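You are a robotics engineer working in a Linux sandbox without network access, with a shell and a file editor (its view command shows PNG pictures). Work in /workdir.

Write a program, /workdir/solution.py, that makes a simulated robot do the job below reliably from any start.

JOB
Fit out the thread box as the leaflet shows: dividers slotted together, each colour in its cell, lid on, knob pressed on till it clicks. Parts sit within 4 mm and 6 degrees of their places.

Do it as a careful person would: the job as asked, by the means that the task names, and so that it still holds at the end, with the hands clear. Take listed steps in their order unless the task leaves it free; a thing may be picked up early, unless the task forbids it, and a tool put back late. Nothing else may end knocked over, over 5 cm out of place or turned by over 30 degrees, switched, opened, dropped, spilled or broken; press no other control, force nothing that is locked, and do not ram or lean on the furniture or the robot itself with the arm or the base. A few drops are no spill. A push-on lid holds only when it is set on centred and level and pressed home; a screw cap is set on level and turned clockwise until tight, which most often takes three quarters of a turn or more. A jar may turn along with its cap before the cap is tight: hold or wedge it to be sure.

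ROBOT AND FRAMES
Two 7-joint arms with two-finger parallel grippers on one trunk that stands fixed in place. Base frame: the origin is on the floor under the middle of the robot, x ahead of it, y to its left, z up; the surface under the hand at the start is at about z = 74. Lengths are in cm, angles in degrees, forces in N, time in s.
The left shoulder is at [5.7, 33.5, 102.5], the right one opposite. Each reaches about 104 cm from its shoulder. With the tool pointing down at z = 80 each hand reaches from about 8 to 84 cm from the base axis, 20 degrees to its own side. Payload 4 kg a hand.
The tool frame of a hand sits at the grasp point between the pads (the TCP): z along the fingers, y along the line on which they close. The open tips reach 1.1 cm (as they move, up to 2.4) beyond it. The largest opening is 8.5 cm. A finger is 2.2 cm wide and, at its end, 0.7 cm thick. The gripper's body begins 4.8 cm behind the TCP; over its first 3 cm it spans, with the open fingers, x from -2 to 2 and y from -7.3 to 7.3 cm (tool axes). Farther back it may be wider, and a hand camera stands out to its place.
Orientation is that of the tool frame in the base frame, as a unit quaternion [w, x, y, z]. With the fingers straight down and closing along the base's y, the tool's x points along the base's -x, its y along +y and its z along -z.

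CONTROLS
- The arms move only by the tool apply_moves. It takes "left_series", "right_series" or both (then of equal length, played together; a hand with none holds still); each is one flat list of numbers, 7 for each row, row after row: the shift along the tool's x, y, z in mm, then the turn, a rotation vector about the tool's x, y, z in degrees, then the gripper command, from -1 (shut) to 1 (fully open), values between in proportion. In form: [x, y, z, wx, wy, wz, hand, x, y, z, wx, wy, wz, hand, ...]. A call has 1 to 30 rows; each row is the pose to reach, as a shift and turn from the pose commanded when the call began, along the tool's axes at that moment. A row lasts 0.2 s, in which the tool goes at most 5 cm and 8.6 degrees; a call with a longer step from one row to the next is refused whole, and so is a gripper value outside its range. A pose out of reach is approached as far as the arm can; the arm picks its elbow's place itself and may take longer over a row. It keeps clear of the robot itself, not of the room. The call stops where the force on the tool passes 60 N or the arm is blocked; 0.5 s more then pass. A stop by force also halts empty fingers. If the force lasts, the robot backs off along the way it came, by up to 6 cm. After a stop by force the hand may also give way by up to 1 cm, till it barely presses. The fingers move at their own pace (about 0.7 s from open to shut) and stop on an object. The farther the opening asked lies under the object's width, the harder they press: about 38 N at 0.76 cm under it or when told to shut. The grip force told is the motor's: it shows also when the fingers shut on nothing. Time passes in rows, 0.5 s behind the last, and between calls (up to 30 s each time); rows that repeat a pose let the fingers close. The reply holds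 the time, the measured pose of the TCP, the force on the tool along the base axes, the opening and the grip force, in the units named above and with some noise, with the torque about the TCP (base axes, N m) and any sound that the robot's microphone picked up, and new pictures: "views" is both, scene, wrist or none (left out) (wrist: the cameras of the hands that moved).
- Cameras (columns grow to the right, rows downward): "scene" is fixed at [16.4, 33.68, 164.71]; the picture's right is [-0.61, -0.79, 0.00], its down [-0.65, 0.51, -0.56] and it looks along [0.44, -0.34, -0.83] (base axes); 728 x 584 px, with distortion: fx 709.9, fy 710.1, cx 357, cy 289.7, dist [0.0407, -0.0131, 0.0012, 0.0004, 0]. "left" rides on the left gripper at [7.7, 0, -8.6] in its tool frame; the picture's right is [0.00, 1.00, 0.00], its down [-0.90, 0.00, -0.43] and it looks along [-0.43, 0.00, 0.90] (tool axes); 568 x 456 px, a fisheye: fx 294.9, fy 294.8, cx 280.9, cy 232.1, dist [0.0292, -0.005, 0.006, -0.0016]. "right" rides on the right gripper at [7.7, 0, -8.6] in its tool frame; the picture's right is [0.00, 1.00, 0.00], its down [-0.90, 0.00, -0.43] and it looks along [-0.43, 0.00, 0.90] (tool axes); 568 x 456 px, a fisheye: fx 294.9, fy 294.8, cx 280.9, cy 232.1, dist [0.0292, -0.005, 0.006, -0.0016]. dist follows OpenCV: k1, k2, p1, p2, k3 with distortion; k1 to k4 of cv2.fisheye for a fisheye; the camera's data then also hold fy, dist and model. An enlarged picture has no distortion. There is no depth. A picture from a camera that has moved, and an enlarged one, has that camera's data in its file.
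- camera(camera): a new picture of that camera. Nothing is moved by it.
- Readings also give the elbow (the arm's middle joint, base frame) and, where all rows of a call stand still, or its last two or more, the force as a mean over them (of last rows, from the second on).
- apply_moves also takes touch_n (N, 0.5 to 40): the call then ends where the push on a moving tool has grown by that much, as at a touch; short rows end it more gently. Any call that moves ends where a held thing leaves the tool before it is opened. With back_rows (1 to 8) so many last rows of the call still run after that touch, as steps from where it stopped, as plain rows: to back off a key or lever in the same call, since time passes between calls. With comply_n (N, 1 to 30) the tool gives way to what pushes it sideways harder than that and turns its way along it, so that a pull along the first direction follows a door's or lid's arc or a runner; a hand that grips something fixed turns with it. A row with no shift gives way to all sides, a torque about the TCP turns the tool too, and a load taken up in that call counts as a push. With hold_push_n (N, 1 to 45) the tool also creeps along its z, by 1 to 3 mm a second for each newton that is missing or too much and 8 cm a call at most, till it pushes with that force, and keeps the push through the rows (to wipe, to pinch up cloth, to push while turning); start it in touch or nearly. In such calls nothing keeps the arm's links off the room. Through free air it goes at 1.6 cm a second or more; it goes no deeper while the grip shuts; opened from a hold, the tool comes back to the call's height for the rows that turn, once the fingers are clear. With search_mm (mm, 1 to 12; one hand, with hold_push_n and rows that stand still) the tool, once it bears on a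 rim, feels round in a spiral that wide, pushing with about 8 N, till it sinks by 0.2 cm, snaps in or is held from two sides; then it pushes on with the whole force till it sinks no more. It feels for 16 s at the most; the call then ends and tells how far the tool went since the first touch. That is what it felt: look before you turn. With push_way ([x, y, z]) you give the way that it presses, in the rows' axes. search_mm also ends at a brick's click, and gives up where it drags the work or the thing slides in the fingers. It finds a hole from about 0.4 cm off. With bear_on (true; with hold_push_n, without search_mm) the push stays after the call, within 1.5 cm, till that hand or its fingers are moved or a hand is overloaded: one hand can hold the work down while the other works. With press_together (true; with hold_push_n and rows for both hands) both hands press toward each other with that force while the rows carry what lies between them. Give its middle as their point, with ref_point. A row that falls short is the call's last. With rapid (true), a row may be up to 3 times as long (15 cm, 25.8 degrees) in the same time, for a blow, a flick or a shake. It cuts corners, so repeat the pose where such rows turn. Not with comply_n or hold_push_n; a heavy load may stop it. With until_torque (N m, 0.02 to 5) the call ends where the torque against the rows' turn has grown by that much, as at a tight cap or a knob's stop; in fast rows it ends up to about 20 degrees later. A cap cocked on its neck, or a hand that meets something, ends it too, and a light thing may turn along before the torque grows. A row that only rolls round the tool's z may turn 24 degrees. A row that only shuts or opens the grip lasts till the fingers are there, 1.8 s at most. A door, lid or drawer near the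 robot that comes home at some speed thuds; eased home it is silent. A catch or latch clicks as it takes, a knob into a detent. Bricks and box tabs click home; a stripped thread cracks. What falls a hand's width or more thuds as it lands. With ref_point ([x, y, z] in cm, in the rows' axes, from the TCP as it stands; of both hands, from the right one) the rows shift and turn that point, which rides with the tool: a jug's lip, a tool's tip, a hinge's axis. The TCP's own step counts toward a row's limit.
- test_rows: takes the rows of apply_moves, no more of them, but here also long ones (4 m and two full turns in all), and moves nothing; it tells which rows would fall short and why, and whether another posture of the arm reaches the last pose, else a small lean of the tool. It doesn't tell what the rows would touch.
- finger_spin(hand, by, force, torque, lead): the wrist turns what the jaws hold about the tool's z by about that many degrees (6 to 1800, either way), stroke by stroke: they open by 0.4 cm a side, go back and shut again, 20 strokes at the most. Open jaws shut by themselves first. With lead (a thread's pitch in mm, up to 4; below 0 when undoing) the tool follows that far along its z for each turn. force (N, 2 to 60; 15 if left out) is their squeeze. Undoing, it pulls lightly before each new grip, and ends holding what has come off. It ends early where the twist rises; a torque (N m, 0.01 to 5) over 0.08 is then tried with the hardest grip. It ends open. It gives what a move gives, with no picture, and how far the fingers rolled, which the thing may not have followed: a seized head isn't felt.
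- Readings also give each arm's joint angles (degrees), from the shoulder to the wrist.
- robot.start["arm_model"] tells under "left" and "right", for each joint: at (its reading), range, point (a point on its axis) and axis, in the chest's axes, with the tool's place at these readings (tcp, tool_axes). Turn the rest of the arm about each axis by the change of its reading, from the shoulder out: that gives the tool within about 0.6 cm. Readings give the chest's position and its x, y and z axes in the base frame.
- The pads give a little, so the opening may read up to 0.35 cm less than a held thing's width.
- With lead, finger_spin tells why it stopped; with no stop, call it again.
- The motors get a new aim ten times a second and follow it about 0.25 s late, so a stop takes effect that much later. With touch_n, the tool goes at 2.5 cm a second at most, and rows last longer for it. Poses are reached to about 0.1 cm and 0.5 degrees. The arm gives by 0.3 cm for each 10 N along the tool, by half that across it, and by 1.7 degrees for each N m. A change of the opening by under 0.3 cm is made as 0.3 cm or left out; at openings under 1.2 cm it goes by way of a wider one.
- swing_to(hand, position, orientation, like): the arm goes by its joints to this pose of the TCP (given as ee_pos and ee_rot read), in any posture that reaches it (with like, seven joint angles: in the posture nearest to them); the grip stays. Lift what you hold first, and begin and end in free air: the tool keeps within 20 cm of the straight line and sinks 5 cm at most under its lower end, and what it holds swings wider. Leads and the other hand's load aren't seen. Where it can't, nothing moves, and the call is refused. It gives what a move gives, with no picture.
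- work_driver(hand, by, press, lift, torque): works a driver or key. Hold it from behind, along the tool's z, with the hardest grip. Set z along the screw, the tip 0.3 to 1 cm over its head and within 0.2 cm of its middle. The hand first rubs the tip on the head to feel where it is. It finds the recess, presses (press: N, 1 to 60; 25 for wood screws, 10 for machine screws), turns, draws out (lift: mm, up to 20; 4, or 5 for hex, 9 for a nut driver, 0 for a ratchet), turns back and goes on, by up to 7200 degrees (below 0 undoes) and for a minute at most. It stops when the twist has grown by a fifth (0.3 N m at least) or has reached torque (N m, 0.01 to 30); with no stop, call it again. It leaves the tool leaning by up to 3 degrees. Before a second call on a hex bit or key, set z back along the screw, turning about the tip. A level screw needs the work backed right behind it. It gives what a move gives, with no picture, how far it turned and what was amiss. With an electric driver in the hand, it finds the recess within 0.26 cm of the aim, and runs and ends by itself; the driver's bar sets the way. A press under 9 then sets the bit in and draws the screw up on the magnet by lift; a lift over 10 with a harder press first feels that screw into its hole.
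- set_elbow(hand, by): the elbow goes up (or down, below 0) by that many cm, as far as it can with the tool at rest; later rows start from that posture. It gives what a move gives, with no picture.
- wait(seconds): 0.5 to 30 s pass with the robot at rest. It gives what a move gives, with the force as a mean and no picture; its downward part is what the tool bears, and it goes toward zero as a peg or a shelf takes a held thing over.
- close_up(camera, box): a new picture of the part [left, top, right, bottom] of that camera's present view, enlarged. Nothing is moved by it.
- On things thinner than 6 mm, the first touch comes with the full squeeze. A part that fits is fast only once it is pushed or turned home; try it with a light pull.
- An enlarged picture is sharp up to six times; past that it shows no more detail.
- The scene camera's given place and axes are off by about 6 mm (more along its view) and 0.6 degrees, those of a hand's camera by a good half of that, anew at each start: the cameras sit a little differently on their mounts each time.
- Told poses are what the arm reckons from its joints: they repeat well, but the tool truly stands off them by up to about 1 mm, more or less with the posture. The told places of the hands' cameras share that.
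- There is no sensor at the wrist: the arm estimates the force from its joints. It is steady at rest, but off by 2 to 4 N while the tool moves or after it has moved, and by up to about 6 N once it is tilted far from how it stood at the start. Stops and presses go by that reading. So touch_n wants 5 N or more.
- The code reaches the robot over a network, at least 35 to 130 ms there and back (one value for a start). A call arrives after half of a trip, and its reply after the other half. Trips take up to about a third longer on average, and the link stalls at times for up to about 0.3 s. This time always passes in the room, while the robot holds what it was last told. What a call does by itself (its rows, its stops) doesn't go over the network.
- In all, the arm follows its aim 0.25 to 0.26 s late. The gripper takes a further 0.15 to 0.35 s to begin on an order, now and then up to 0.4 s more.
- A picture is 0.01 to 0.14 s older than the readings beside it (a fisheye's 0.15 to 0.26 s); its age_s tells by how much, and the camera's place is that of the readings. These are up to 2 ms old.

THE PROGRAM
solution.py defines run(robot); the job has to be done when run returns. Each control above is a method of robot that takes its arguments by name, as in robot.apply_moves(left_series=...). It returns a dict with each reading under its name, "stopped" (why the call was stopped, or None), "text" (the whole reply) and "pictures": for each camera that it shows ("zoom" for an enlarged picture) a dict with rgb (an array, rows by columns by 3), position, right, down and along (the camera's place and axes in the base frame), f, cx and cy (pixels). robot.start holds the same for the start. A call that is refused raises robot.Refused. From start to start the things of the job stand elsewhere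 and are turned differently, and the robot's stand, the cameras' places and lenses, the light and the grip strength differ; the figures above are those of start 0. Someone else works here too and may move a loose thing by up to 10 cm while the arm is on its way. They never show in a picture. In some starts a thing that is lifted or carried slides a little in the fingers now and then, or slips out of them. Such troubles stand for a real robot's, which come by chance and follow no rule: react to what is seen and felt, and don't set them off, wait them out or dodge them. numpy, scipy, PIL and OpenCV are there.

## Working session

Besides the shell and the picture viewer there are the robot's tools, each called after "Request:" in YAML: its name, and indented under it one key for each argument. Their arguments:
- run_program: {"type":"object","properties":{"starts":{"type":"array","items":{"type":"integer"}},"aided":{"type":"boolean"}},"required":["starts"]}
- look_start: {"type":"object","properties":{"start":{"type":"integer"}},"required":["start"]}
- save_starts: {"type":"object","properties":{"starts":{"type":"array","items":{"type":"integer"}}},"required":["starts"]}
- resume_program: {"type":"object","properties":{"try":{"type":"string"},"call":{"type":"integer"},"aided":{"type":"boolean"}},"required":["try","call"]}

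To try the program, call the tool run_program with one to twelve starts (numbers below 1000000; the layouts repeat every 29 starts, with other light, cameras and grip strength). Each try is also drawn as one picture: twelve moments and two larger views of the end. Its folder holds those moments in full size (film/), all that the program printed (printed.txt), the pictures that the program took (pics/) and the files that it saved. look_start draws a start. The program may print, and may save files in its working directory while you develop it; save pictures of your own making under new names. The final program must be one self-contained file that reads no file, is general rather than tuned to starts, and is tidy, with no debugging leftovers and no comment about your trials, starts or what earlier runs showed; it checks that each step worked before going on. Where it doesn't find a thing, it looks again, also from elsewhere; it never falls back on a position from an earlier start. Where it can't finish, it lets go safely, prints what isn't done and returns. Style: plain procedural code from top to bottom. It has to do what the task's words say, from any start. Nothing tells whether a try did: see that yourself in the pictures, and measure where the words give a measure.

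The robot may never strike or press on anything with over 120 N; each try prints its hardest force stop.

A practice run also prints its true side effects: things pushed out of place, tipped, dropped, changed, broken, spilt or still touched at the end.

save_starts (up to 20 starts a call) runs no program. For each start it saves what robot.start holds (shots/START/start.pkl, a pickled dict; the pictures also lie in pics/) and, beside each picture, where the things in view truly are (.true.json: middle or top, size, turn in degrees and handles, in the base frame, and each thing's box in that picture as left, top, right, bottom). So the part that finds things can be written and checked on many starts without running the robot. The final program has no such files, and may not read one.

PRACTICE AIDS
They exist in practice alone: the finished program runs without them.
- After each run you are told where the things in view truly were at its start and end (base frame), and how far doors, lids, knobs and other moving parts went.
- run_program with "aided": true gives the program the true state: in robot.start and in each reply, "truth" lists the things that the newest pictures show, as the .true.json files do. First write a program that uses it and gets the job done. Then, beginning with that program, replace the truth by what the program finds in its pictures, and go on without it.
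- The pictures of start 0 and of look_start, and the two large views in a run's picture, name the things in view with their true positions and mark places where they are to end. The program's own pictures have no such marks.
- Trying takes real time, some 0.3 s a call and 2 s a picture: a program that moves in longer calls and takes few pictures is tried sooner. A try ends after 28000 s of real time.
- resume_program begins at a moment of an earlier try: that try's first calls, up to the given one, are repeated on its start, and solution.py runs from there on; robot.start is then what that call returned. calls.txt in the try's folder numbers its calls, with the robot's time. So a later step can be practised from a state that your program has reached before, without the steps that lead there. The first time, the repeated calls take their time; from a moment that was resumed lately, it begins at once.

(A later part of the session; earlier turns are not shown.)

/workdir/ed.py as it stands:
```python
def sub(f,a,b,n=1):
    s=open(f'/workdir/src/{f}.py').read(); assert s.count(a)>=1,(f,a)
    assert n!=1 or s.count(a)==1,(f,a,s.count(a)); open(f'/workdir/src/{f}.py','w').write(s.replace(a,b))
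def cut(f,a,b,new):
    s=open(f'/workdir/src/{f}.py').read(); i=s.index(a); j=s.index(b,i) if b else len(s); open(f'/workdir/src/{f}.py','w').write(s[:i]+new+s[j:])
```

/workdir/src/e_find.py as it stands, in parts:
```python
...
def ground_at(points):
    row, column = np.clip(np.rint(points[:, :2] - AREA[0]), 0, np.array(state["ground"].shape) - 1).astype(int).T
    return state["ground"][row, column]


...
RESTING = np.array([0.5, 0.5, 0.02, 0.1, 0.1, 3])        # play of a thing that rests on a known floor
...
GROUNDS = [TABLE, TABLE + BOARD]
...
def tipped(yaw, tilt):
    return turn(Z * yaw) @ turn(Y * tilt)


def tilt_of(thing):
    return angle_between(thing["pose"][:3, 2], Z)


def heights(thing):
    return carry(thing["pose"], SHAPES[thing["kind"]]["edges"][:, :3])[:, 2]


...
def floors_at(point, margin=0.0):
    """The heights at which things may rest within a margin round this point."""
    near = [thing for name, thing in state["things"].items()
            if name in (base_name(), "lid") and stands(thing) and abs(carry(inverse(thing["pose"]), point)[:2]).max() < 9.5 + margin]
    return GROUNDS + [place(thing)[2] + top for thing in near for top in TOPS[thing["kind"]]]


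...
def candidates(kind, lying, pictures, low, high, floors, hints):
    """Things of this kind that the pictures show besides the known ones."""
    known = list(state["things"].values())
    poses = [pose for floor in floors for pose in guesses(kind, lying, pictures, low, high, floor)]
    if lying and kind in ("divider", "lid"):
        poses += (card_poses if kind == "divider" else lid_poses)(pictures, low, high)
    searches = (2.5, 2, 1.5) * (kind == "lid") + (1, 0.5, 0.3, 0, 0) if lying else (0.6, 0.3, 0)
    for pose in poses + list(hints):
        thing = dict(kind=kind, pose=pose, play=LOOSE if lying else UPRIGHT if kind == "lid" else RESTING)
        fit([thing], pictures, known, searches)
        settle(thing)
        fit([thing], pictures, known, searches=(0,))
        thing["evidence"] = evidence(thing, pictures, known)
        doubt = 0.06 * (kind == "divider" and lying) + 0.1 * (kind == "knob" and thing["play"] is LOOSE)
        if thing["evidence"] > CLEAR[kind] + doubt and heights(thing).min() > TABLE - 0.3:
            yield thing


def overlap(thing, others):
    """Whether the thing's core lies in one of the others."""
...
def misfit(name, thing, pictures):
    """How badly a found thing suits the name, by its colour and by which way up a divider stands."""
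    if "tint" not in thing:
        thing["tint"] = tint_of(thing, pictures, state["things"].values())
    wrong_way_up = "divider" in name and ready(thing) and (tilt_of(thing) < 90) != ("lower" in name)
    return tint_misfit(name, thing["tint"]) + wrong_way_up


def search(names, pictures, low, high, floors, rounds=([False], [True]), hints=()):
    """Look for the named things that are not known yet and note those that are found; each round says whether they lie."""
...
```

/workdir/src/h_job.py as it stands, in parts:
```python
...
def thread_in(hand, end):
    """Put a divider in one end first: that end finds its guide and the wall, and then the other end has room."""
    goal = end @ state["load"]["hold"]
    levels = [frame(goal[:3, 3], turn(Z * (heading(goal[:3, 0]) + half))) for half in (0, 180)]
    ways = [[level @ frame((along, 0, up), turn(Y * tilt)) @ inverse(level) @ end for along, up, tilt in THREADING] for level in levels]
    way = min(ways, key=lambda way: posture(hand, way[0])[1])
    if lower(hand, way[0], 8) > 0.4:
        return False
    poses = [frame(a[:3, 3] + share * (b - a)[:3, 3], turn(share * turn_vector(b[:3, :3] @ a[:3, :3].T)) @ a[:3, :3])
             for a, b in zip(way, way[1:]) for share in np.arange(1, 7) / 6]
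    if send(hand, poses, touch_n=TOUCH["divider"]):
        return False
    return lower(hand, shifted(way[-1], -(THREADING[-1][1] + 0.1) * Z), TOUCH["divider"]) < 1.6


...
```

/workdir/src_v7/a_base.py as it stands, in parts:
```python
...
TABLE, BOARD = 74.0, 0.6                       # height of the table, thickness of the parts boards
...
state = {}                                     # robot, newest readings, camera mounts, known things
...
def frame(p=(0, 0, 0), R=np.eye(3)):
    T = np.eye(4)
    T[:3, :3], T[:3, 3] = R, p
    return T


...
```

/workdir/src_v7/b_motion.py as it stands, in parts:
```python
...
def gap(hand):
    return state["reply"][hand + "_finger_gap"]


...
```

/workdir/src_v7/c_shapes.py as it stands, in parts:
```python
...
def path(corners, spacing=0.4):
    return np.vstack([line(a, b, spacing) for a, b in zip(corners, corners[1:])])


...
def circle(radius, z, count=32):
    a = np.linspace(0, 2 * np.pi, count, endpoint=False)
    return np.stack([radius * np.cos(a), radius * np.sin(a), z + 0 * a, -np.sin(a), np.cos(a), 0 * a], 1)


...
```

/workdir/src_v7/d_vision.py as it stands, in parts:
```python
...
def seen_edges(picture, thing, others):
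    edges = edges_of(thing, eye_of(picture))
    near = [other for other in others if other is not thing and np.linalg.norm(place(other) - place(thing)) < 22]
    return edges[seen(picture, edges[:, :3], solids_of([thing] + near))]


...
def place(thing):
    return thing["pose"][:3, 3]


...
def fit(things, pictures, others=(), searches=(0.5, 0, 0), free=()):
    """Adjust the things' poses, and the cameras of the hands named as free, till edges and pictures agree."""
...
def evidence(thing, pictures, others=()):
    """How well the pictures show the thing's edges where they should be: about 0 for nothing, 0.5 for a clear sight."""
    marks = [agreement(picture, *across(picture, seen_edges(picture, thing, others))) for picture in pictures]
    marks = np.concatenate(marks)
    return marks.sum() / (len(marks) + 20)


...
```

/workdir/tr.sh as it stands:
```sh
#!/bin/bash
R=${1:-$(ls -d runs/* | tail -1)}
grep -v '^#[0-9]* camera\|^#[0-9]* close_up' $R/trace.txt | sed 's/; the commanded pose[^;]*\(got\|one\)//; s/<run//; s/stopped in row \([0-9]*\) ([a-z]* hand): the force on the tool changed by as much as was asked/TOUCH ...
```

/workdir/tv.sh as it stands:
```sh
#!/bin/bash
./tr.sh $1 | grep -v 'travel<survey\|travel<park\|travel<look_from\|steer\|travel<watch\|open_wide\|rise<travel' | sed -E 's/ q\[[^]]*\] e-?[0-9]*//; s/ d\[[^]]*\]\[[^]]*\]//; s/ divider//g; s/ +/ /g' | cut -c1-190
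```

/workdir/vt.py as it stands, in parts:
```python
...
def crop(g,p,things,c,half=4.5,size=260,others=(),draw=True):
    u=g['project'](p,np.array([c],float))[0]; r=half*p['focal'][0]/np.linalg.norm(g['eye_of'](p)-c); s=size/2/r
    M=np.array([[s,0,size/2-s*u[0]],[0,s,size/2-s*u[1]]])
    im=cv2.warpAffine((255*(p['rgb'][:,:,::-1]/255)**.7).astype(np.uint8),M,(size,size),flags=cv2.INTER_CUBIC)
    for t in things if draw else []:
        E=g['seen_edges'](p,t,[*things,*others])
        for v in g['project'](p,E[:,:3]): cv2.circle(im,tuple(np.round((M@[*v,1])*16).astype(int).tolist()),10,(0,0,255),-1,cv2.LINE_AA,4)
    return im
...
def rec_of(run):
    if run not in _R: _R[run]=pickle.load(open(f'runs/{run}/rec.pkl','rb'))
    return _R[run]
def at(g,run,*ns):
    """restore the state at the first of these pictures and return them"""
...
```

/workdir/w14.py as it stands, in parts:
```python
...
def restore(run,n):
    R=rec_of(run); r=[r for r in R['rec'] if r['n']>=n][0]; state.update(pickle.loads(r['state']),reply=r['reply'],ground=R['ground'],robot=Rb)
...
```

View /workdir/runs/034_start243/film.png

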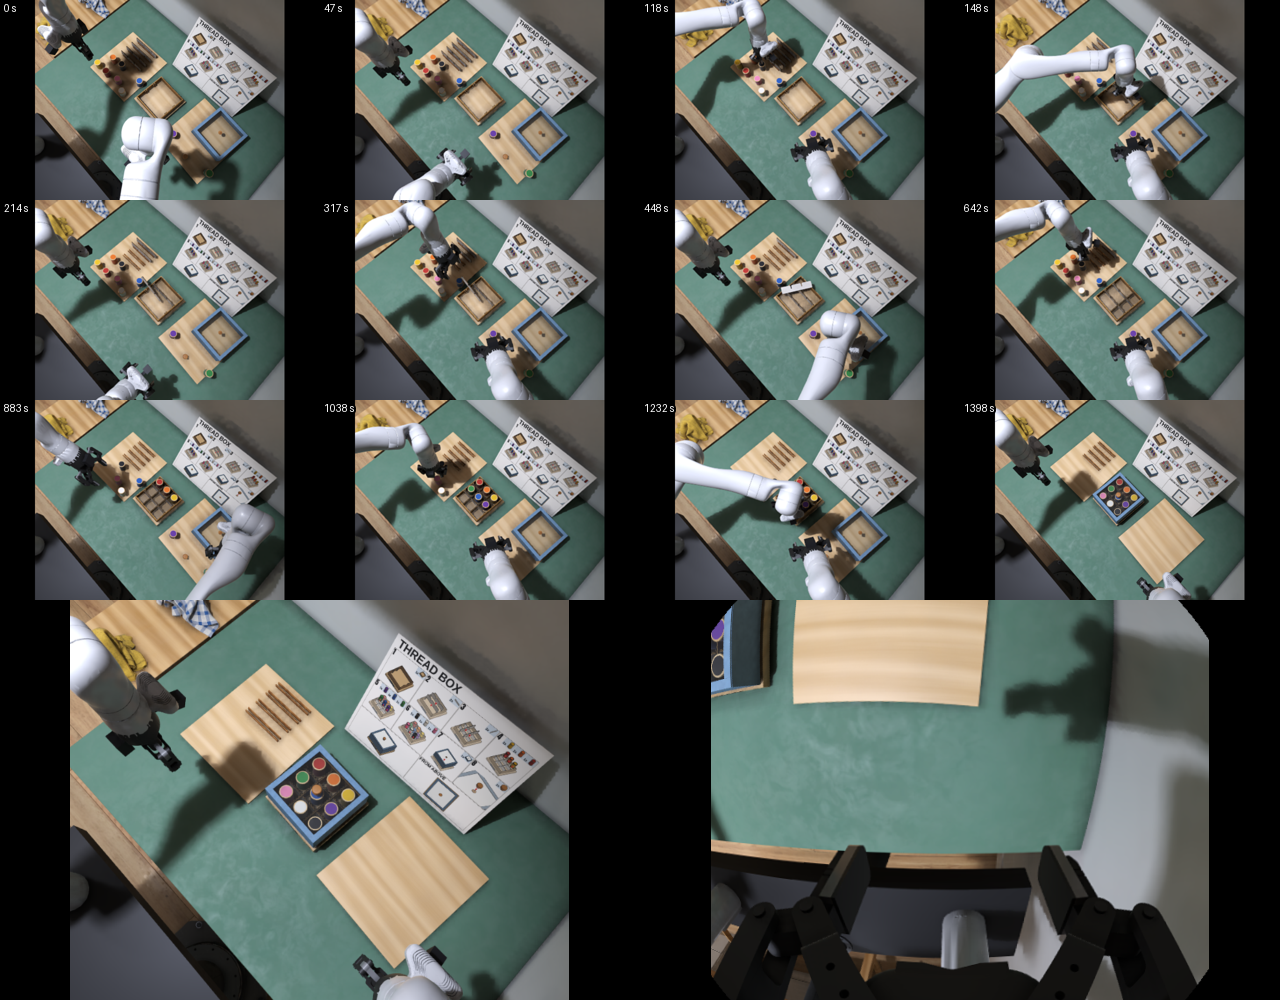

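```bash
cd /workdir && export OMP_NUM_THREADS=1 && ./tv.sh runs/034_start179 | grep -A22 'INSPECT 969' | cut -c1-170; cat > w19.py <<'E'
from w14 import *
run='034_start179'; R=rec_of(run); ns=[r['n'] for r in R['rec'] if 969<r['n']<991]; print(ns)
P=at(g,run,*ns); restore(run,ns[3]); t=state['things']['knob']
ims=[crop(g,p,[t],place(t) if i<5 else (63.5,-.7,84.8),2.5,300,draw=0) for i,p in enumerate(P)]
cv2.imwrite('view/a.png',np.hstack(ims[:4])) if len(ims)<5 else cv2.imwrite('view/a.png',np.vstack([np.hstack(ims[:4]),np.hstack((ims[4:]+ims[:4])[:4])]))
O=[u for u in state['things'].values() if u is not t]
for tilt,z in ((0,1.1),(180,1.05)):
    u=dict(t,pose=frame((*place(t)[:2],74+z),tipped(0,tilt)),play=RESTING); fit([u],P[:3],O,(0.5,0.3,0,0)); print(tilt,place(u),evidence(u,P[:3],O),[round(evidence(u,[p],O),2) for p in P[:5]])
E
python3 w19.py
```

```text
INSPECT 969 knob [ 53.16 -18.16 75.09] y-0.0 t0.0 ev0.43
PLAN knob right cost 0.8 final True from knob [ 53.16 -18.16 75.09] y-0.0 t0.0
#978 t2311 set_opening<take r n4 p[53.25, -18.41, 88.07] y-60p-0r0 F[1.0, 0.5, 1.7] g3.89/0 
#979 t2318 travel<close_in r n30 p[53.17, -18.21, 86.31] y115p-0r0 F[-0.9, -0.4, 2.5] g3.89/0 
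#980 t2319 travel<close_in r n2 p[53.14, -18.09, 86.17] y120p0r-0 F[0.5, -0.1, 0.9] g3.89/0 
 refit [981] OK ev0.30 moved0.02 knob [ 53.15 -18.15 75.1 ] y-0.0 t0.0
#982 t2323 lower<close_in r n18 {'touch_n': 8} p[53.14, -18.18, 79.79] y120p0r-0 F[0.3, 0.1, 1.6] g3.89/0 
 refit [983] OK ev0.20 moved0.08 knob [ 53.17 -18.08 75.1 ] y-0.0 t0.0
#984 t2324 lower<take r n1 {'touch_n': 8} p[53.14, -18.1, 79.55] y120p-0r0 F[0.1, 0.4, 2.3] g3.89/0 
#985 t2326 lower<take r n7 {'touch_n': 8} p[53.17, -18.08, 77.4] y120p0r-0 F[0.6, -0.7, 2.0] g3.89/0 
#986 t2328 set_opening<take r n4 p[53.19, -18.08, 77.41] y120p0r-0 F[0.1, -0.6, 1.7] g2.37/41 
#987 t2331 rise<take r n9 p[53.17, -18.07, 87.45] y120p0r-0 F[1.0, 1.3, -0.8] g2.37/41 
STEP at 987
#988 t2333 travel<put r n8 p[63.43, -0.7, 87.2] y119p-0r0 F[0.0, 0.8, 3.0] g2.37/41 
 refit [989, 990] OK ev0.61 moved0.06 lid [63.61 -0.68 79.7 ] y87.9 t0.3
 hold [989, 990] ev0.17>0.26 before knob [63.44 -0.7 84.91] y-61.3 t0.3 after knob [63.49 -0.79 84.76] y-61.3 t2.3
#991 t2334 lower<set_down r n2 {'touch_n': 8} p[63.67, -0.68, 87.73] y118p2r0 F[-0.2, -0.5, 0.0] g2.37/41 
#992 t2336 lower<set_down r n5 {'touch_n': 7} p[63.66, -0.69, 85.99] y118p2r-0 F[1.0, 0.6, 2.7] g2.37/41 
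#993 t2338 set_opening<put r n4 p[63.65, -0.69, 85.99] y118p2r-0 F[0.9, 0.6, 2.6] g3.51/0 
#994 t2339 rise<put r n2 p[63.56, -0.75, 88.3] y118p3r-0 F[0.1, 0.0, 0.4] g3.51/0 
 refit [995, 996] OK ev0.61 moved0.15 lid [63.62 -0.76 79.6 ] y88.4 t0.0 | err[0.02 0.04 0. ] y88.0 t0
 refit [995, 996] OK ev0.32 moved0.07 knob [63.64 -0.69 83.45] y-61.9 t0.0 | err[ 0.04 0.11 -0.85] y99.0 t180
 confirm True True ev0.31 knob [63.57 -0.59 83.6 ] y-61.6 t0.0 | err[-0.03 0.21 -0.7 ] y99.0 t180
[972, 974, 977, 981, 983, 989, 990]
0 [ 53.16 -18.17  75.09] 0.43506539021677393 [np.float64(0.29), np.float64(0.4), np.float64(0.39), np.float64(0.29), np.float64(0.15)]
180 [ 53.14 -18.17  75.05] 0.19804838261135507 [np.float64(0.16), np.float64(0.18), np.float64(0.18), np.float64(0.2), np.float64(0.07)]
```

View /workdir/view/a.png

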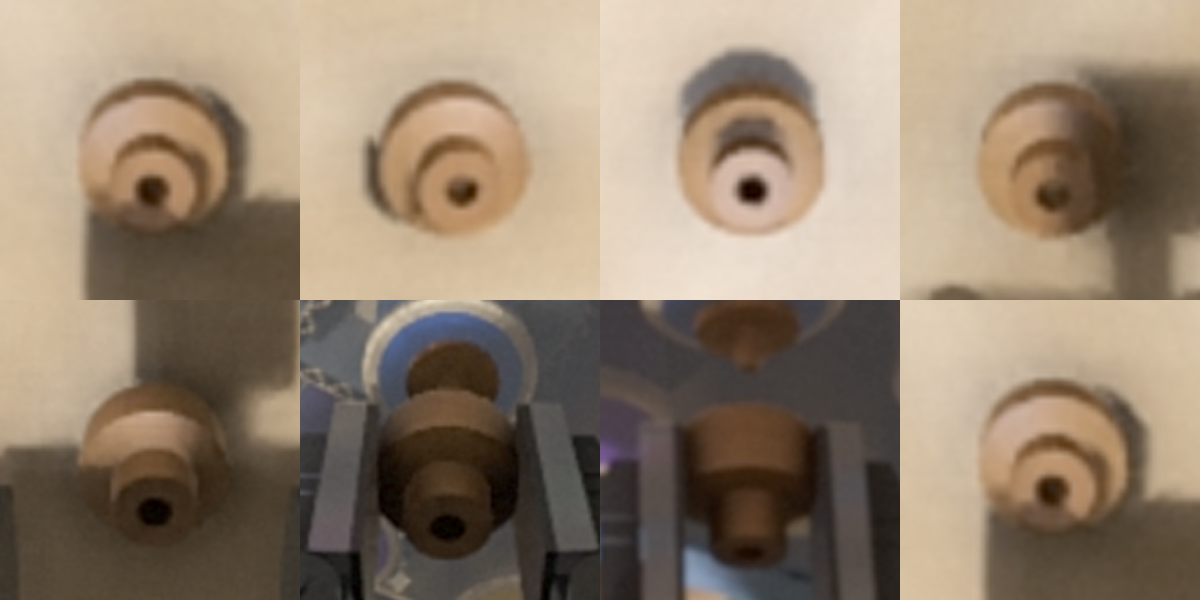

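```bash
cd /workdir && export OMP_NUM_THREADS=1 && cat >> w19.py <<'E'
u=dict(t,pose=frame((*place(t)[:2],75.65),tipped(0,180)),play=RESTING); fit([u],P[:3],O,(0.5,0.3,0,0)); print(place(u),evidence(u,P[:3],O),[round(evidence(u,[p],O),2) for p in P[:5]])
m=place(t); del state['things']['knob']; print(ground_at(m[None]), ground_at(m+circle(3,0,8)[:,:3]))
for c in sorted(candidates('knob',True,P[:3],m[:2]-5,m[:2]+5,GROUNDS,[t['pose']]),key=lambda c:-c['evidence'])[:12]: print(place(c),round(tilt_of(c)),round(c['evidence'],3),round(misfit('knob',c,P[:3]),2))
E
python3 w19.py; grep -h "INSPECT.*knob" runs/0[23]*/trace.txt | sed -E 's/INSPECT [0-9]* knob//' | awk '{print}' | sort -u | grep -v ' t0.0 | .* t0 ' | cut -c1-110 | head -50
```

```text
[972, 974, 977, 981, 983, 989, 990]
0 [ 53.16 -18.17  75.09] 0.43506539021677393 [np.float64(0.29), np.float64(0.4), np.float64(0.39), np.float64(0.29), np.float64(0.15)]
180 [ 53.14 -18.17  75.05] 0.19804838261135507 [np.float64(0.16), np.float64(0.18), np.float64(0.18), np.float64(0.2), np.float64(0.07)]
[ 53.17 -18.15  75.67] 0.4222620387192579 [np.float64(0.37), np.float64(0.39), np.float64(0.35), np.float64(0.27), np.float64(0.17)]
[74.6] [74.6 74.6 74.6 74.6 74.6 74.6 74.6 74.6]
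[ 53.16 -18.16  75.09] 0 0.43 0.08
[ 53.16 -18.16  75.09] 0 0.43 0.08
[ 53.16 -18.16  75.09] 0 0.43 0.08
[ 53.17 -18.15  75.67] 180 0.423 0.03
[ 53.17 -18.15  75.67] 180 0.423 0.03
[ 53.19 -18.45  75.29] 44 0.286 0.13
[ 53.08 -18.11  75.7 ] 60 0.181 0.01
 [ 41.84 -29.73  75.1 ] y0.2 t0.0 ev0.34
 [ 42.07 -29.97  75.11] y-90.3 t60.0 | err[ 0.07 -0.07  0.01] y-135.0 t60 ev0.34
 [ 42.08 -23.03  75.1 ] y-89.7 t60.0 | err[-0.02 -0.03  0.  ] y-117.0 t58 ev0.38
 [ 47.88 -29.98  75.2 ] y56.1 t90.0 | err[-0.02  0.02  0.  ] y-171.0 t93 ev0.35
 [ 48.18 -29.88  75.1 ] y-89.9 t60.0 | err[-0.02  0.02  0.  ] y127.0 t58 ev0.38
 [ 48.86 -49.61  75.09] y0.0 t0.0 ev0.48
 [ 49.84 -37.08  75.71] y-0.0 t0.0 ev0.43
 [ 50.03 -26.87  75.71] y0.0 t0.0 ev0.48
 [ 50.07 -26.81  75.7 ] y-0.0 t0.0 ev0.50
 [ 50.08 -30.68  75.81] y-72.9 t90.0 ev0.32
 [ 51.73 -32.46  75.81] y170.2 t90.0 | err[ 0.03 -0.06  0.01] y20.0 t93 ev0.29
 [ 52.54 -40.08  75.8 ] y12.5 t90.0 | err[0.04 0.02 0.  ] y-176.0 t93 ev0.30
 [ 53.16 -18.16  75.09] y-0.0 t0.0 ev0.43
 [ 54.42 -21.89  75.71] y0.0 t0.0 ev0.49
 [ 54.68 -46.98  75.06] y-180.0 t180.0 | err[-0.02  0.02 -0.04] y-151.0 t180 ev0.42
 [ 54.7  -46.94  75.07] y-180.0 t180.0 | err[-0.    0.06 -0.03] y-151.0 t180 ev0.41
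 [ 54.7  -46.95  75.07] y180.0 t180.0 | err[ 0.    0.05 -0.03] y-151.0 t180 ev0.41
 [ 54.71 -46.94  75.07] y-180.0 t180.0 | err[ 0.01  0.06 -0.03] y-151.0 t180 ev0.40
 [ 54.71 -46.95  75.06] y180.0 t180.0 | err[ 0.01  0.05 -0.04] y-151.0 t180 ev0.44
 [ 54.71 -46.95  75.07] y180.0 t180.0 | err[ 0.01  0.05 -0.03] y-151.0 t180 ev0.41
 [ 54.71 -46.96  75.06] y180.0 t180.0 | err[ 0.01  0.04 -0.04] y-151.0 t180 ev0.42
 [ 54.71 -46.97  75.06] y180.0 t180.0 | err[ 0.01  0.03 -0.04] y-151.0 t180 ev0.42
 [ 54.71 -46.97  75.07] y180.0 t180.0 | err[ 0.01  0.03 -0.03] y-151.0 t180 ev0.39
 [ 54.72 -46.95  75.06] y180.0 t180.0 | err[ 0.02  0.05 -0.04] y-151.0 t180 ev0.42
 [ 54.72 -46.95  75.07] y180.0 t180.0 | err[ 0.02  0.05 -0.03] y-151.0 t180 ev0.41
 [ 54.72 -46.98  75.07] y-180.0 t180.0 | err[ 0.02  0.02 -0.03] y-151.0 t180 ev0.39
 [ 55.83 -31.58  75.1 ] y0.0 t0.0 ev0.45
 [ 56.08 -40.25  75.7 ] y-0.0 t0.0 ev0.40
 [ 56.25 -40.21  75.7 ] y-0.0 t0.0 ev0.41
 [ 56.58 -26.18  75.69] y-0.0 t0.0 ev0.47
 [ 60.89 -12.13  75.7 ] y0.0 t0.0 ev0.48
 [ 61.91 -46.44  75.7 ] y0.0 t0.0 ev0.48
 [ 66.38 -30.6   75.67] y180.0 t180.0 | err[-0.02 -0.   -0.03] y-94.0 t180 ev0.45
 [41.93 14.   75.1 ] y-135.6 t60.0 | err[ 0.03  0.1  -0.  ] y136.0 t60 ev0.36
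 [56.84 -0.86 82.78] y-0.0 t2.3 | err[-0.06  0.04 -0.72] y33.0 t172 ev0.38
 [61.34  0.55 83.53] y180.0 t180.0 | err[-0.06  0.05  0.13] y31.0 t180 ev0.38
 [65.48  0.56 83.63] y127.9 t90.0 | err[-0.02  0.06  0.13] y127.0 t93 ev0.25
 [65.85  0.06 83.23] y0.1 t7.1 | err[ 0.05 -0.04 -0.17] y71.0 t0 ev0.37
 [66.65  0.93 83.57] y-135.1 t60.0 | err[-0.05  0.13  0.17] y-158.0 t60 ev0.33
 [67.4   4.67 83.81] y-1.3 t19.8 ev0.37
```

```bash
cd /workdir && export OMP_NUM_THREADS=1 && cat > w20.py <<'E'
from w14 import *
import glob,re,os
seen_=set()
for f in sorted(glob.glob('runs/0[23]*/trace.txt'))[::-1]:
    run=f.split('/')[1]
    if not os.path.exists(f'runs/{run}/rec.pkl'): continue
    L=open(f).read().split('\n')
    for l in L:
        m=re.match(r'INSPECT (\d+) knob \[(.*?)\] y\S+ t(\S+)(.*)',l)
        if not m: continue
        n=int(m[1]); c=np.array(m[2].split(),float); key=tuple(c.round(0))
        if key in seen_: continue
        seen_.add(key)
        try:
            R=rec_of(run); rs=[r for r in R['rec'] if n<r['n']<n+16 ]
            ns=[r['n'] for r in rs if np.allclose(pickle.loads(r['state'])['things']['knob']['pose'],pickle.loads(rs[0]['state'])['things']['knob']['pose']) and r['reply'][r['hand']+'_finger_gap']>8][:3]
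            P=at(g,run,*ns); restore(run,ns[-1]); t=state['things'].pop('knob')
        except Exception as e: print(run,n,'skip',repr(e)[:50]); continue
        mm=place(t); best={}
        fl=[fl for fl in floors_at(mm,3) if -0.5<mm[2]-fl<4]
        for u in candidates('knob',True,P,mm[:2]-5,mm[:2]+5,fl,[t['pose']]):
            if misfit('knob',u,P)>.5: continue
            k=sum(len(seen_edges(p,u,state['things'].values())) for p in P)/len(P); cl=round(tilt_of(u)) if u['play'] is RESTING else f'L{round(tilt_of(u)/45)*45}'
            if u['evidence']>best.get(cl,(0,))[0]: best[cl]=(u['evidence'],u['evidence']*(k/55)**.5)
        tr=re.search(r'\| err.* t(\d+)',m[4])
        print(run[:3],run[9:],n,'z',c[2],'true',tr and tr[1],' '.join(f"{k}:{a:.2f}/{b:.2f}" for k,(a,b) in sorted(best.items(),key=lambda kv:-kv[1][1])[:3]),flush=True)
E
timeout 570 python3 w20.py | awk '!($7=="0" && $8 ~ /^0:/ && NR>22)'
```

```text
034 243 586 z 75.71 true None 0:0.49/0.50 L180:0.34/0.44 60:0.21/0.24
034 240 631 z 75.7 true None 0:0.41/0.43 L180:0.29/0.38 L45:0.30/0.32
034 235 690 z 75.7 true 0 0:0.50/0.52 L180:0.35/0.46 60:0.20/0.23
034 186 1042 z 75.09 true 0 0:0.49/0.51 180:0.29/0.38 60:0.22/0.26
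034 179 908 z 75.7 true None 0:0.50/0.52 L180:0.34/0.45 60:0.19/0.21
034 179 969 z 75.09 true None 180:0.42/0.55 0:0.43/0.44 60:0.19/0.21
034 179 1033 z 83.63 true 93 90:0.25/0.30
034 179 1061 z 75.1 true 60 60:0.36/0.42 0:0.27/0.28 180:0.19/0.25
034 179 1087 z 75.09 true 0 0:0.46/0.47 180:0.28/0.37 L45:0.28/0.31
034 178 1047 z 75.69 true None 0:0.47/0.48 L180:0.32/0.41 60:0.19/0.21
033 207 417 z 75.7 true 0 0:0.51/0.53 L180:0.35/0.46 60:0.19/0.22
032 231 438 z 75.7 true 0 0:0.51/0.52 L180:0.34/0.45 60:0.20/0.23
032 229 441 z 75.7 true 0 0:0.50/0.51 L180:0.34/0.44 L45:0.32/0.34
032 227 365 z 75.7 true 0 0:0.44/0.45 L180:0.30/0.39 60:0.19/0.21
032 220 386 z 75.1 true None 0:0.45/0.46 L180:0.32/0.41 60:0.19/0.22
031 201 585 z 75.06 true 180 180:0.42/0.55 0:0.31/0.32
031 201 613 z 75.1 true 58 60:0.38/0.43 0:0.29/0.29 180:0.22/0.29
031 201 640 z 75.08 true 0 0:0.50/0.51 180:0.32/0.42 60:0.23/0.26
031 189 959 z 75.71 true None 0:0.43/0.44 L180:0.31/0.41 L45:0.30/0.33
031 189 1020 z 75.81 true None 90:0.32/0.40 0:0.21/0.22 60:0.19/0.21
031 189 1048 z 75.1 true None 60:0.33/0.38 0:0.34/0.34
031 189 1075 z 83.53 true 180 180:0.38/0.50 L0:0.36/0.38
031 189 1137 z 82.78 true 172 180:0.33/0.43 0:0.29/0.30 60:0.19/0.22
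031 189 1209 z 83.57 true 60 60:0.33/0.38 0:0.24/0.25
030 163 634 z 75.7 true None 0:0.48/0.49 L180:0.32/0.42 60:0.19/0.21
030 163 694 z 83.81 true None L0:0.37/0.39
023 170 737 z 75.81 true 93 90:0.29/0.36 0:0.23/0.24
023 170 798 z 75.8 true 93 90:0.30/0.38 0:0.21/0.22
023 167 744 z 75.67 true 180 180:0.45/0.59 0:0.38/0.39 60:0.20/0.23
023 167 769 z 75.2 true 93 90:0.35/0.42 0:0.24/0.25 180:0.18/0.24
023 164 737 z 75.7 true None 0:0.48/0.50 L180:0.33/0.43 60:0.20/0.22
```

```bash
cd /workdir && export OMP_NUM_THREADS=1 && cat > e35.py <<'E'
from ed import *
sub('e_find','''heights(thing).min() > TABLE - 0.3:
            yield thing
''','''heights(thing).min() > TABLE - 0.3:
            if kind == "knob":      # upright it shows little but its outline, which suits a tipped one too
                thing["evidence"] *= 1 + 0.2 * np.sin(np.radians(tilt_of(thing) / 2))
            yield thing
''')
E
python3 e35.py; ./tv.sh runs/034_start186 | grep -B62 -A22 'not go down' | grep -v 'travel<\|rise<' | cut -c1-175 | sed -E 's/ before.* after//'
```

```text
#234 t636 lower<take l n7 {'touch_n': 8} p[77.32, 23.42, 79.01] y-90p10r-4 F[0.5, 0.0, 2.0] g2.27/0 
#235 t638 set_opening<take l n4 p[77.28, 23.42, 79.01] y-90p10r-4 F[-0.5, -0.2, 2.2] g0.39/23 
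STEP at 236
SETBACK the first upper slipped out of the fingers
STOCK [] missing; wall -64.5
 first upper [71.55 11.04 75.25] y118.5 t86.8 | err[ 0.05 -0.06 0.05] y-61.0 t87 ev0.54
STEP at 279
INSPECT 279 first upper [71.56 11.03 75.21] y118.5 t87.5 | err[ 0.06 -0.07 0.01] y-61.0 t87 ev0.53
PLAN first upper left cost 3.6 final False from first upper [71.56 11.03 75.21] y118.5 t87.5 | err[ 0.06 -0.07 0.01] y-61.0 t87
#291 t807 set_opening<take l n4 p[64.57, 0.48, 92.39] y-75p0r-0 F[1.8, -0.6, 1.2] g4.4/0 
 refit [293] OK ev0.54 moved0.08 first upper [71.52 11.04 75.28] y118.5 t85.2 | err[ 0.02 -0.06 0.08] y-61.0 t87
#294 t812 lower<close_in l n13 {'touch_n': 8} p[68.91, 15.12, 80.42] y-62p-6r-5 F[1.1, 0.7, 1.3] g4.4/0 
 refit [295] OK ev0.52 moved0.13 first upper [71.45 11.06 75.17] y118.5 t86.3 | err[-0.05 -0.04 -0.03] y-61.0 t87
#296 t813 lower<take l n1 {'touch_n': 8} p[68.92, 15.09, 80.24] y-62p-6r-4 F[0.6, -0.4, 2.9] g4.4/0 
#297 t816 lower<take l n8 {'touch_n': 8} p[68.94, 15.46, 77.7] y-62p-6r-4 F[1.2, -0.4, 1.9] g4.4/0 
#298 t818 set_opening<take l n4 p[68.98, 15.54, 77.81] y-62p-6r-4 F[2.0, 0.6, 3.1] g3.61/6 
STEP at 299
#301 t828 set_opening<hand_over r n4 p[43.97, -30.94, 102.04] y0p-0r0 F[2.3, 1.2, -1.3] g3.0/0 
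 hold [304, 305] ev0.13>0.19 first upper [53.7 1.69 90.12] y159.0 t119.8 | err[ 1.7 -0.91 -0.28] y-24.0 t120
#306 t837 hand_over<work r n5 p[51.83, -3.7, 93.43] y-25p-2r-60 F[0.0, 0.6, 0.2] g3.0/0 
#307 t840 hand_over<work r n12 {'touch_n': 8} p[52.88, -0.5, 91.39] y-26p-3r-60 F[-0.5, -2.0, -0.4] g3.0/0 
#308 t842 set_opening<hand_over r n4 p[52.94, -0.37, 91.65] y-27p-3r-60 F[0.3, 0.7, 3.0] g0.45/23 
#309 t845 set_opening<hand_over l n4 p[47.4, 5.62, 92.65] y-20p-0r30 F[-0.6, -1.9, -0.3] g5.57/0 
#310 t847 hand_over<work l n8 p[49.51, 11.35, 103.14] y-20p-0r30 F[0.3, -2.7, -0.4] g5.57/0 
STEP at 310
 refit [314, 315] OK ev0.44 moved0.05 box [64.69 -7.52 76.8 ] y-91.9 t0.0 | err[-0.01 -0.12 0. ] y-92.0 t0
 hold [314, 315] ev0.21>0.52 first upper [ 62.63 -10.13 84.36] y177.8 t179.5 | err[-0.07 0.07 0.06] y-2.0 t180
#316 t862 lower<thread_in r n6 {'touch_n': 8} p[66.2, -10.21, 85.64] y-2p6r0 F[0.0, 0.8, 3.2] g0.39/23 
#317 t867 thread_in<set_down r n24 {'touch_n': 14} p[66.14, -10.25, 82.9] y-2p0r1 F[0.0, 0.2, 0.6] g0.39/23 
#318 t869 lower<thread_in r n8 {'touch_n': 14} p[66.23, -10.23, 82.01] y-1p0r0 F[-0.4, 0.5, 1.4] g0.39/23 TOUCH7 
 refit [321, 322] OK ev0.45 moved0.29 box [64.4 -7.52 76.8 ] y-92.6 t0.0 | err[-0. -0.02 0. ] y-93.0 t0
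 hold [321, 322] ev0.52>0.53 first upper [ 64.54 -10.26 84.33] y177.8 t179.9 | err[-0.06 0.04 0.13] y-2.0 t179
#323 t874 lower<thread_in r n5 {'touch_n': 8} p[65.83, -10.19, 85.64] y-2p6r1 F[1.7, 2.0, 2.3] g0.39/23 
#324 t879 thread_in<set_down r n24 {'touch_n': 14} p[65.95, -10.24, 82.91] y-2p0r1 F[0.9, -0.5, 1.5] g0.39/23 
#325 t882 lower<thread_in r n8 {'touch_n': 14} p[66.0, -10.27, 82.01] y-2p1r1 F[0.9, -0.1, 1.5] g0.39/23 TOUCH8 
 refit [328, 329] OK ev0.46 moved0.19 box [64.22 -7.57 76.8 ] y-93.1 t0.0 | err[ 0.02 -0.07 0. ] y-93.0 t0
 hold [328, 329] ev0.52>0.52 first upper [ 64.31 -10.22 84.38] y177.4 t179.7 | err[-0.09 -0.02 0.08] y-2.0 t179
#330 t886 lower<thread_in r n5 {'touch_n': 8} p[65.57, -10.25, 85.55] y-3p6r1 F[1.4, 2.5, 1.8] g0.39/22 
#331 t892 thread_in<set_down r n24 {'touch_n': 14} p[65.71, -10.35, 82.95] y-3p0r0 F[1.4, 1.9, 2.9] g0.39/23 
#332 t894 lower<thread_in r n8 {'touch_n': 14} p[65.82, -10.32, 82.0] y-3p0r0 F[-0.5, 0.8, 2.9] g0.39/23 TOUCH7 
 refit [335, 336] OK ev0.45 moved0.19 box [64.04 -7.53 76.8 ] y-93.6 t0.0 | err[ 0.04 -0.03 0. ] y-93.0 t0
 hold [335, 336] ev0.51>0.52 first upper [ 64.07 -10.21 84.4 ] y176.7 t180.0 | err[-0.03 -0.01 0.1 ] y-3.0 t179
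#337 t899 lower<thread_in r n5 {'touch_n': 8} p[65.51, -10.24, 85.63] y-3p6r1 F[-0.6, 0.5, -0.4] g0.39/23 
#338 t904 thread_in<set_down r n24 {'touch_n': 14} p[65.47, -10.27, 82.93] y-3p0r1 F[-0.8, 2.8, 1.6] g0.39/23 
#339 t906 lower<thread_in r n8 {'touch_n': 14} p[65.55, -10.32, 82.0] y-3p0r1 F[-0.6, 0.7, 0.6] g0.39/23 TOUCH8 
 refit [342, 343] OK ev0.45 moved0.23 box [63.81 -7.53 76.8 ] y-94.1 t0.0 | err[ 0.01 -0.03 0. ] y-94.0 t0
 hold [342, 343] ev0.51>0.52 first upper [ 63.88 -10.22 84.39] y176.4 t179.8 | err[-0.02 0.08 0.09] y-3.0 t179
#344 t911 lower<thread_in r n5 {'touch_n': 8} p[65.16, -10.34, 85.48] y-4p6r1 F[1.9, 1.9, 1.1] g0.39/23 
#345 t917 thread_in<set_down r n24 {'touch_n': 14} p[65.16, -10.19, 83.04] y-4p0r1 F[0.6, 1.7, 1.8] g0.39/23 
#346 t919 lower<thread_in r n8 {'touch_n': 14} p[65.35, -10.22, 82.03] y-4p0r1 F[-0.8, 1.4, 2.8] g0.39/23 TOUCH7 
SETBACK the first upper does not go down into its place
STOCK [] missing; wall -64.5
STEP at 362
 refit [365, 366] OK ev0.46 moved0.03 box [63.6 -7.56 76.8 ] y-94.4 t0.0 | err[ 0. -0.06 0. ] y-94.0 t0
 hold [365, 366] ev0.51>0.51 first upper [ 63.36 -10.2 84.39] y175.9 t179.6 | err[-0.04 0. 0.09] y-4.0 t179
#367 t966 lower<thread_in r n5 {'touch_n': 8} p[64.98, -10.26, 85.65] y-4p6r1 F[1.1, 1.0, 0.7] g0.39/23 
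#368 t971 thread_in<set_down r n24 {'touch_n': 14} p[65.07, -10.39, 82.95] y-4p-0r1 F[-0.2, 1.3, 0.9] g0.39/23 
#369 t973 lower<thread_in r n8 {'touch_n': 14} p[65.09, -10.34, 82.01] y-4p0r0 F[-0.2, 1.5, 1.4] g0.39/23 TOUCH8 
 refit [372, 373] OK ev0.45 moved0.19 box [63.41 -7.58 76.8 ] y-95.0 t0.0 | err[ 0.01 -0.08 0. ] y-95.0 t0
 hold [372, 373] ev0.49>0.52 first upper [ 63.41 -10.29 84.31] y175.8 t179.8 | err[0.01 0.01 0.11] y-4.0 t179
#374 t978 lower<thread_in r n5 {'touch_n': 8} p[64.75, -10.35, 85.65] y-5p6r1 F[-0.8, 1.8, 0.7] g0.39/23 
#375 t984 thread_in<set_down r n24 {'touch_n': 14} p[64.74, -10.31, 82.96] y-4p-0r1 F[0.8, 1.4, 1.5] g0.39/23 
#376 t986 lower<thread_in r n8 {'touch_n': 14} p[64.89, -10.35, 82.0] y-4p0r1 F[-1.2, 0.8, 2.3] g0.39/22 TOUCH7 
 refit [379, 380] OK ev0.46 moved0.21 box [63.21 -7.56 76.8 ] y-95.4 t0.0 | err[ 0.01 -0.06 0. ] y-95.0 t0
 hold [379, 380] ev0.51>0.52 first upper [ 63.21 -10.23 84.42] y174.7 t179.7 | err[0.01 0.07 0.12] y-5.0 t179
#381 t990 lower<thread_in r n5 {'touch_n': 8} p[64.51, -10.37, 85.57] y-5p6r1 F[0.9, 0.7, -0.1] g0.39/23 
#382 t996 thread_in<set_down r n24 {'touch_n': 14} p[64.51, -10.39, 82.96] y-5p-0r0 F[0.4, 0.6, 1.2] g0.39/23 
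#383 t998 lower<thread_in r n8 {'touch_n': 14} p[64.66, -10.35, 81.99] y-5p-0r1 F[-0.5, 1.3, 4.0] g0.39/23 TOUCH7 
 refit [386, 387] OK ev0.45 moved0.26 box [62.95 -7.58 76.8 ] y-95.8 t0.0 | err[ 0.05 -0.08 0. ] y-96.0 t0
```

```bash
cd /workdir && ./tv.sh runs/034_start186 | grep -A40 '^#383' | grep -v 'travel<\|rise<\|refit\|hold' | cut -c1-150 | head -14; for r in runs/03[124]*; do grep -h "lower<thread_in.*touch_n': 14" $r/trace.txt | sed -E 's/.* d\[ *[^ ]+ +[^ ]+ +([^ ]+) *\]\[.*/\1/' | tr '\n' ' '; echo " $r"; done
```

```text
#383 t998 lower<thread_in r n8 {'touch_n': 14} p[64.66, -10.35, 81.99] y-5p-0r1 F[-0.5, 1.3, 4.0] g0.39/23 TOUCH7 
#388 t1003 lower<thread_in r n5 {'touch_n': 8} p[64.31, -10.33, 85.59] y-5p5r1 F[-0.1, 0.7, 0.4] g0.39/22 
#389 t1008 thread_in<set_down r n24 {'touch_n': 14} p[64.25, -10.33, 83.01] y-5p-1r1 F[-0.2, 2.5, 0.7] g0.39/23 
#390 t1010 lower<thread_in r n8 {'touch_n': 14} p[64.33, -10.31, 82.03] y-5p-0r0 F[-1.2, 0.7, 0.5] g0.39/23 TOUCH7 
#395 t1015 lower<thread_in r n4 {'touch_n': 8} p[64.13, -10.33, 85.77] y-6p2r1 F[1.1, 1.3, 1.3] g0.39/22 
#396 t1020 thread_in<set_down r n24 {'touch_n': 14} p[64.12, -10.38, 83.06] y-6p-4r1 F[0.9, 1.4, 2.6] g0.39/23 
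#397 t1023 lower<thread_in r n8 {'touch_n': 14} p[64.28, -10.34, 82.05] y-6p-3r1 F[-0.6, 0.9, 3.5] g0.39/23 TOUCH8 
#398 t1025 set_opening<put r n4 p[64.22, -10.48, 82.07] y-6p-4r1 F[0.1, 0.1, 4.7] g1.48/0 
#399 t1026 press_home<put r n5 p[64.21, -10.42, 85.2] y-6p-4r1 F[1.0, 2.6, -0.4] g1.48/0 
#400 t1028 set_opening<press_home r n4 p[64.21, -10.42, 85.2] y-6p-4r1 F[1.1, 2.6, -0.5] g0.0/21 
#401 t1031 lower<press_home r n10 {'touch_n': 38} p[64.27, -10.36, 82.04] y-6p-4r1 F[-1.8, 0.6, 8.5] g0.0/16 
 confirm True True ev0.33 first upper [ 62.22 -10.35 77.8 ] y173.8 t180.0 | err[ 0.12 -0.15 0. ] y-5.0 t179
STEP at 404
STEP at 404
2.3 1.7 1.8 1.  runs/031_start178
0.8 1.2 1.6 1.8  runs/031_start179
0.8 0.4 0.2 1.4  runs/031_start182
1.3  runs/031_start186
1.4 1.8 1.7 1.  runs/031_start189
1.4 1.1 1. 0.7  runs/031_start201
2. 1.4 0.7 0.7  runs/032_start207
1.7 1. 0.5 0.3  runs/032_start208
1.5 1. 0.5 1.4 0.8  runs/032_start215
1.1 1.2 1.1 1.1  runs/032_start220
1.2 0.9 0.9 0.8  runs/032_start227
1.3 1.4 1.3 1.2  runs/032_start229
1.6 1.6 1.4 0.8  runs/032_start231
2.2 1.7 1.9 0.1  runs/034_start178
1.4 1. 1.2 1.1  runs/034_start179
1.3 1.5 16.4 16.3 16.3 16.3 16.5 16.4 16.1 16.2 16.5 15.2 1.2  runs/034_start186
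1.2 5.8 0.9  runs/034_start235
2.3 1.9 1.4 1.  runs/034_start240
0.7 1.5 1. 1.  runs/034_start243
```

```bash
cd /workdir && python3 - <<'E'
from ed import *
sub('h_job','TOUCH["divider"]) < 1.6','TOUCH["divider"]) < 2')
E
./tv.sh runs/034_start178 | grep -A62 'INSPECT 409' | grep -v 'rise<\|close_in\|STEP' | cut -c1-175 | sed -E 's/ before.* after//' | head -48
```

```text
INSPECT 409 red [40.13 7.94 75.75] y-136.7 t90.0 | err[0.13 0.04 0.05] y-90.0 t90 ev0.39
PLAN red right cost 1.6 final False from red [40.13 7.94 75.75] y-136.7 t90.0 | err[0.13 0.04 0.05] y-90.0 t90
#420 t1093 set_opening<take r n4 p[40.21, 7.65, 88.13] y-60p0r-0 F[1.1, -0.4, -0.3] g5.02/0 
 refit [423] OK ev0.45 moved0.16 red [40.1 8.1 75.75] y-89.9 t90.0 | err[0.1 0.2 0.05] y-90.0 t90
 refit [425] OK ev0.46 moved0.05 red [40.06 8.07 75.75] y-90.4 t90.0 | err[0.06 0.17 0.05] y-90.0 t90
#426 t1108 lower<take r n1 {'touch_n': 8} p[37.82, 8.11, 79.32] y180p-30r-0 F[-0.2, 0.0, 0.6] g5.02/0 
#427 t1111 lower<take r n7 {'touch_n': 8} p[37.92, 8.06, 77.15] y180p-30r-0 F[-0.5, -0.1, 1.8] g5.02/0 
#428 t1112 set_opening<take r n4 p[37.91, 8.04, 77.14] y180p-30r-0 F[-0.6, 0.0, 1.7] g3.46/29 
#432 t1123 travel<put r n21 p[39.16, 17.34, 87.67] y150p60r-0 F[-0.3, 0.2, 0.9] g3.46/29 
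 hold [433, 434] ev0.31>0.49 red [38.11 18.05 85.69] y150.1 t179.3 | err[0.01 0.05 0.09] y-94.0 t0
#435 t1128 lower<set_down r n21 {'touch_n': 8} p[39.15, 17.28, 80.4] y150p60r0 F[-0.8, 0.0, 2.2] g3.46/29 
#436 t1130 lower<set_down r n5 {'touch_n': 8} p[39.02, 17.29, 79.0] y150p61r0 F[-2.1, -3.3, 6.2] g3.46/28 
#437 t1132 set_opening<put r n4 p[39.02, 17.3, 79.0] y150p61r0 F[-2.0, -2.2, 1.0] g4.56/0 
 refit [439, 440] OK ev0.43 moved0.15 red [37.9 17.99 76.9 ] y150.0 t180.0 | err[ 0. -0.01 0. ] y-94.0 t0
PLAN red left cost 1.1 final True from red [37.9 17.99 76.9 ] y150.0 t180.0 | err[ 0. -0.01 0. ] y-94.0 t0 OLD
#444 t1153 set_opening<take l n4 p[49.12, 30.06, 100.52] y120p-30r-0 F[-1.6, 0.4, 1.7] g5.05/0 
 refit [447] OK ev0.41 moved0.14 red [37.93 18.13 76.9 ] y150.0 t180.0 | err[0.03 0.13 0. ] y-94.0 t0
 refit [449] OK ev0.41 moved0.04 red [37.96 18.11 76.9 ] y150.0 t180.0 | err[0.06 0.11 0. ] y-94.0 t0
#450 t1166 lower<take l n1 {'touch_n': 8} p[37.96, 18.12, 82.99] y-105p-0r0 F[-0.1, -0.2, 1.1] g5.05/0 
#451 t1168 lower<take l n7 {'touch_n': 8} p[37.96, 18.12, 80.81] y-105p-0r0 F[1.5, -0.6, 0.4] g5.05/0 
#452 t1170 set_opening<take l n4 p[37.94, 18.11, 80.86] y-105p-0r0 F[1.5, -0.3, 0.3] g3.5/28 
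SETBACK the red slipped out of the fingers
STOCK [] missing; wall -49.5
 red [43.67 16.67 75.77] y-114.0 t90.0 | err[0.07 0.17 0.07] y-105.0 t90 ev0.37
INSPECT 491 red [43.65 16.66 75.77] y-104.3 t90.0 | err[0.05 0.16 0.07] y-105.0 t90 ev0.37
PLAN red left cost 0.4 final False from red [43.65 16.66 75.77] y-104.3 t90.0 | err[0.05 0.16 0.07] y-105.0 t90
#500 t1291 set_opening<take l n4 p[43.81, 16.46, 88.2] y-60p0r0 F[-0.6, 0.8, -0.5] g5.02/0 
 refit [502] OK ev0.38 moved0.04 red [43.66 16.69 75.75] y-105.2 t90.0 | err[0.06 0.19 0.05] y-105.0 t90
 refit [504] OK ev0.41 moved0.04 red [43.65 16.65 75.75] y-104.9 t90.0 | err[0.05 0.15 0.05] y-105.0 t90
#505 t1298 lower<take l n1 {'touch_n': 8} p[45.03, 16.28, 79.6] y-15p0r0 F[0.9, 0.1, 0.9] g5.02/0 
#506 t1300 lower<take l n7 {'touch_n': 8} p[44.99, 16.31, 77.29] y-15p0r0 F[2.1, 0.7, 2.1] g5.02/0 
#507 t1302 set_opening<take l n4 p[44.97, 16.33, 77.29] y-15p0r0 F[1.9, 0.9, 2.5] g3.46/29 
#509 t1306 travel<put l n5 p[41.21, 5.25, 85.83] y-30p-0r0 F[2.6, 1.5, 1.5] g3.46/28 
 hold [510, 511] ev0.44>0.47 red [39.98 5.97 84.29] y165.9 t89.8 | err[-0.02 0.07 -0.01] y-120.0 t90
#512 t1311 lower<set_down l n20 {'touch_n': 8} p[41.29, 5.35, 78.8] y-30p-0r-0 F[0.9, 0.6, 1.9] g3.46/29 
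#513 t1313 lower<set_down l n5 {'touch_n': 8} p[41.19, 5.21, 77.32] y-30p0r-0 F[-0.3, -0.1, 2.5] g3.46/29 
#514 t1315 set_opening<put l n4 p[41.21, 5.21, 77.19] y-30p0r-0 F[0.6, 0.5, 0.9] g4.52/0 
 refit [516, 517] OK ev0.32 moved0.06 red [39.98 6. 75.75] y59.9 t90.0 | err[-0.02 0.1 0.05] y-120.0 t90
INSPECT 517 red [40.07 5.9 75.74] y-140.9 t90.0 | err[ 0.07 -0. 0.04] y-120.0 t90 ev0.39
PLAN red right cost 1.8 final False from red [40.07 5.9 75.74] y-140.9 t90.0 | err[ 0.07 -0. 0.04] y-120.0 t90
#529 t1355 set_opening<take r n4 p[40.18, 5.76, 88.12] y-60p0r0 F[-0.1, -0.8, -0.8] g5.05/0 
 refit [531] OK ev0.45 moved0.18 red [40.07 5.72 75.75] y-119.8 t90.0 | err[ 0.07 -0.18 0.05] y-120.0 t90
 refit [533] OK ev0.48 moved0.02 red [40.05 5.72 75.75] y-119.7 t90.0 | err[ 0.05 -0.18 0.05] y-120.0 t90
```

```bash
cd /workdir && cat mk.sh && ./mk.sh final && python3 -m pyflakes solution.py 2>/dev/null; awk 'length>140' solution.py | wc -l; cat > chk.py <<'E'
# paste-free check: prints last printed line per run of a batch
import sys,glob
for r in sorted(glob.glob(f'runs/{sys.argv[1]}_start*')):
    t=open(r+'/calls.txt').read()
    print(r, open(r+'/printed.txt').read().strip().split('\n')[-1], t.count('snap'))
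E
tail -3 runs/034_start243/calls.txt | cut -c1-200
```

```text
#!/bin/bash
cd /workdir; cat src/a_base.py src/b_motion.py src/c_shapes.py src/d_vision.py src/e_find.py src/f_plan.py src/g_look.py src/h_job.py > solution.py
[ "$1" = final ] || cat src/dev_log.py >> solution.py
python3 -m pyflakes solution.py 2>/dev/null | grep -v redefinition; python3 -m py_compile solution.py; wc -l solution.py
1829 solution.py
5
622 1388.2 s close_up
623 1392.2 s apply_moves
624 1398.0 s apply_moves
```

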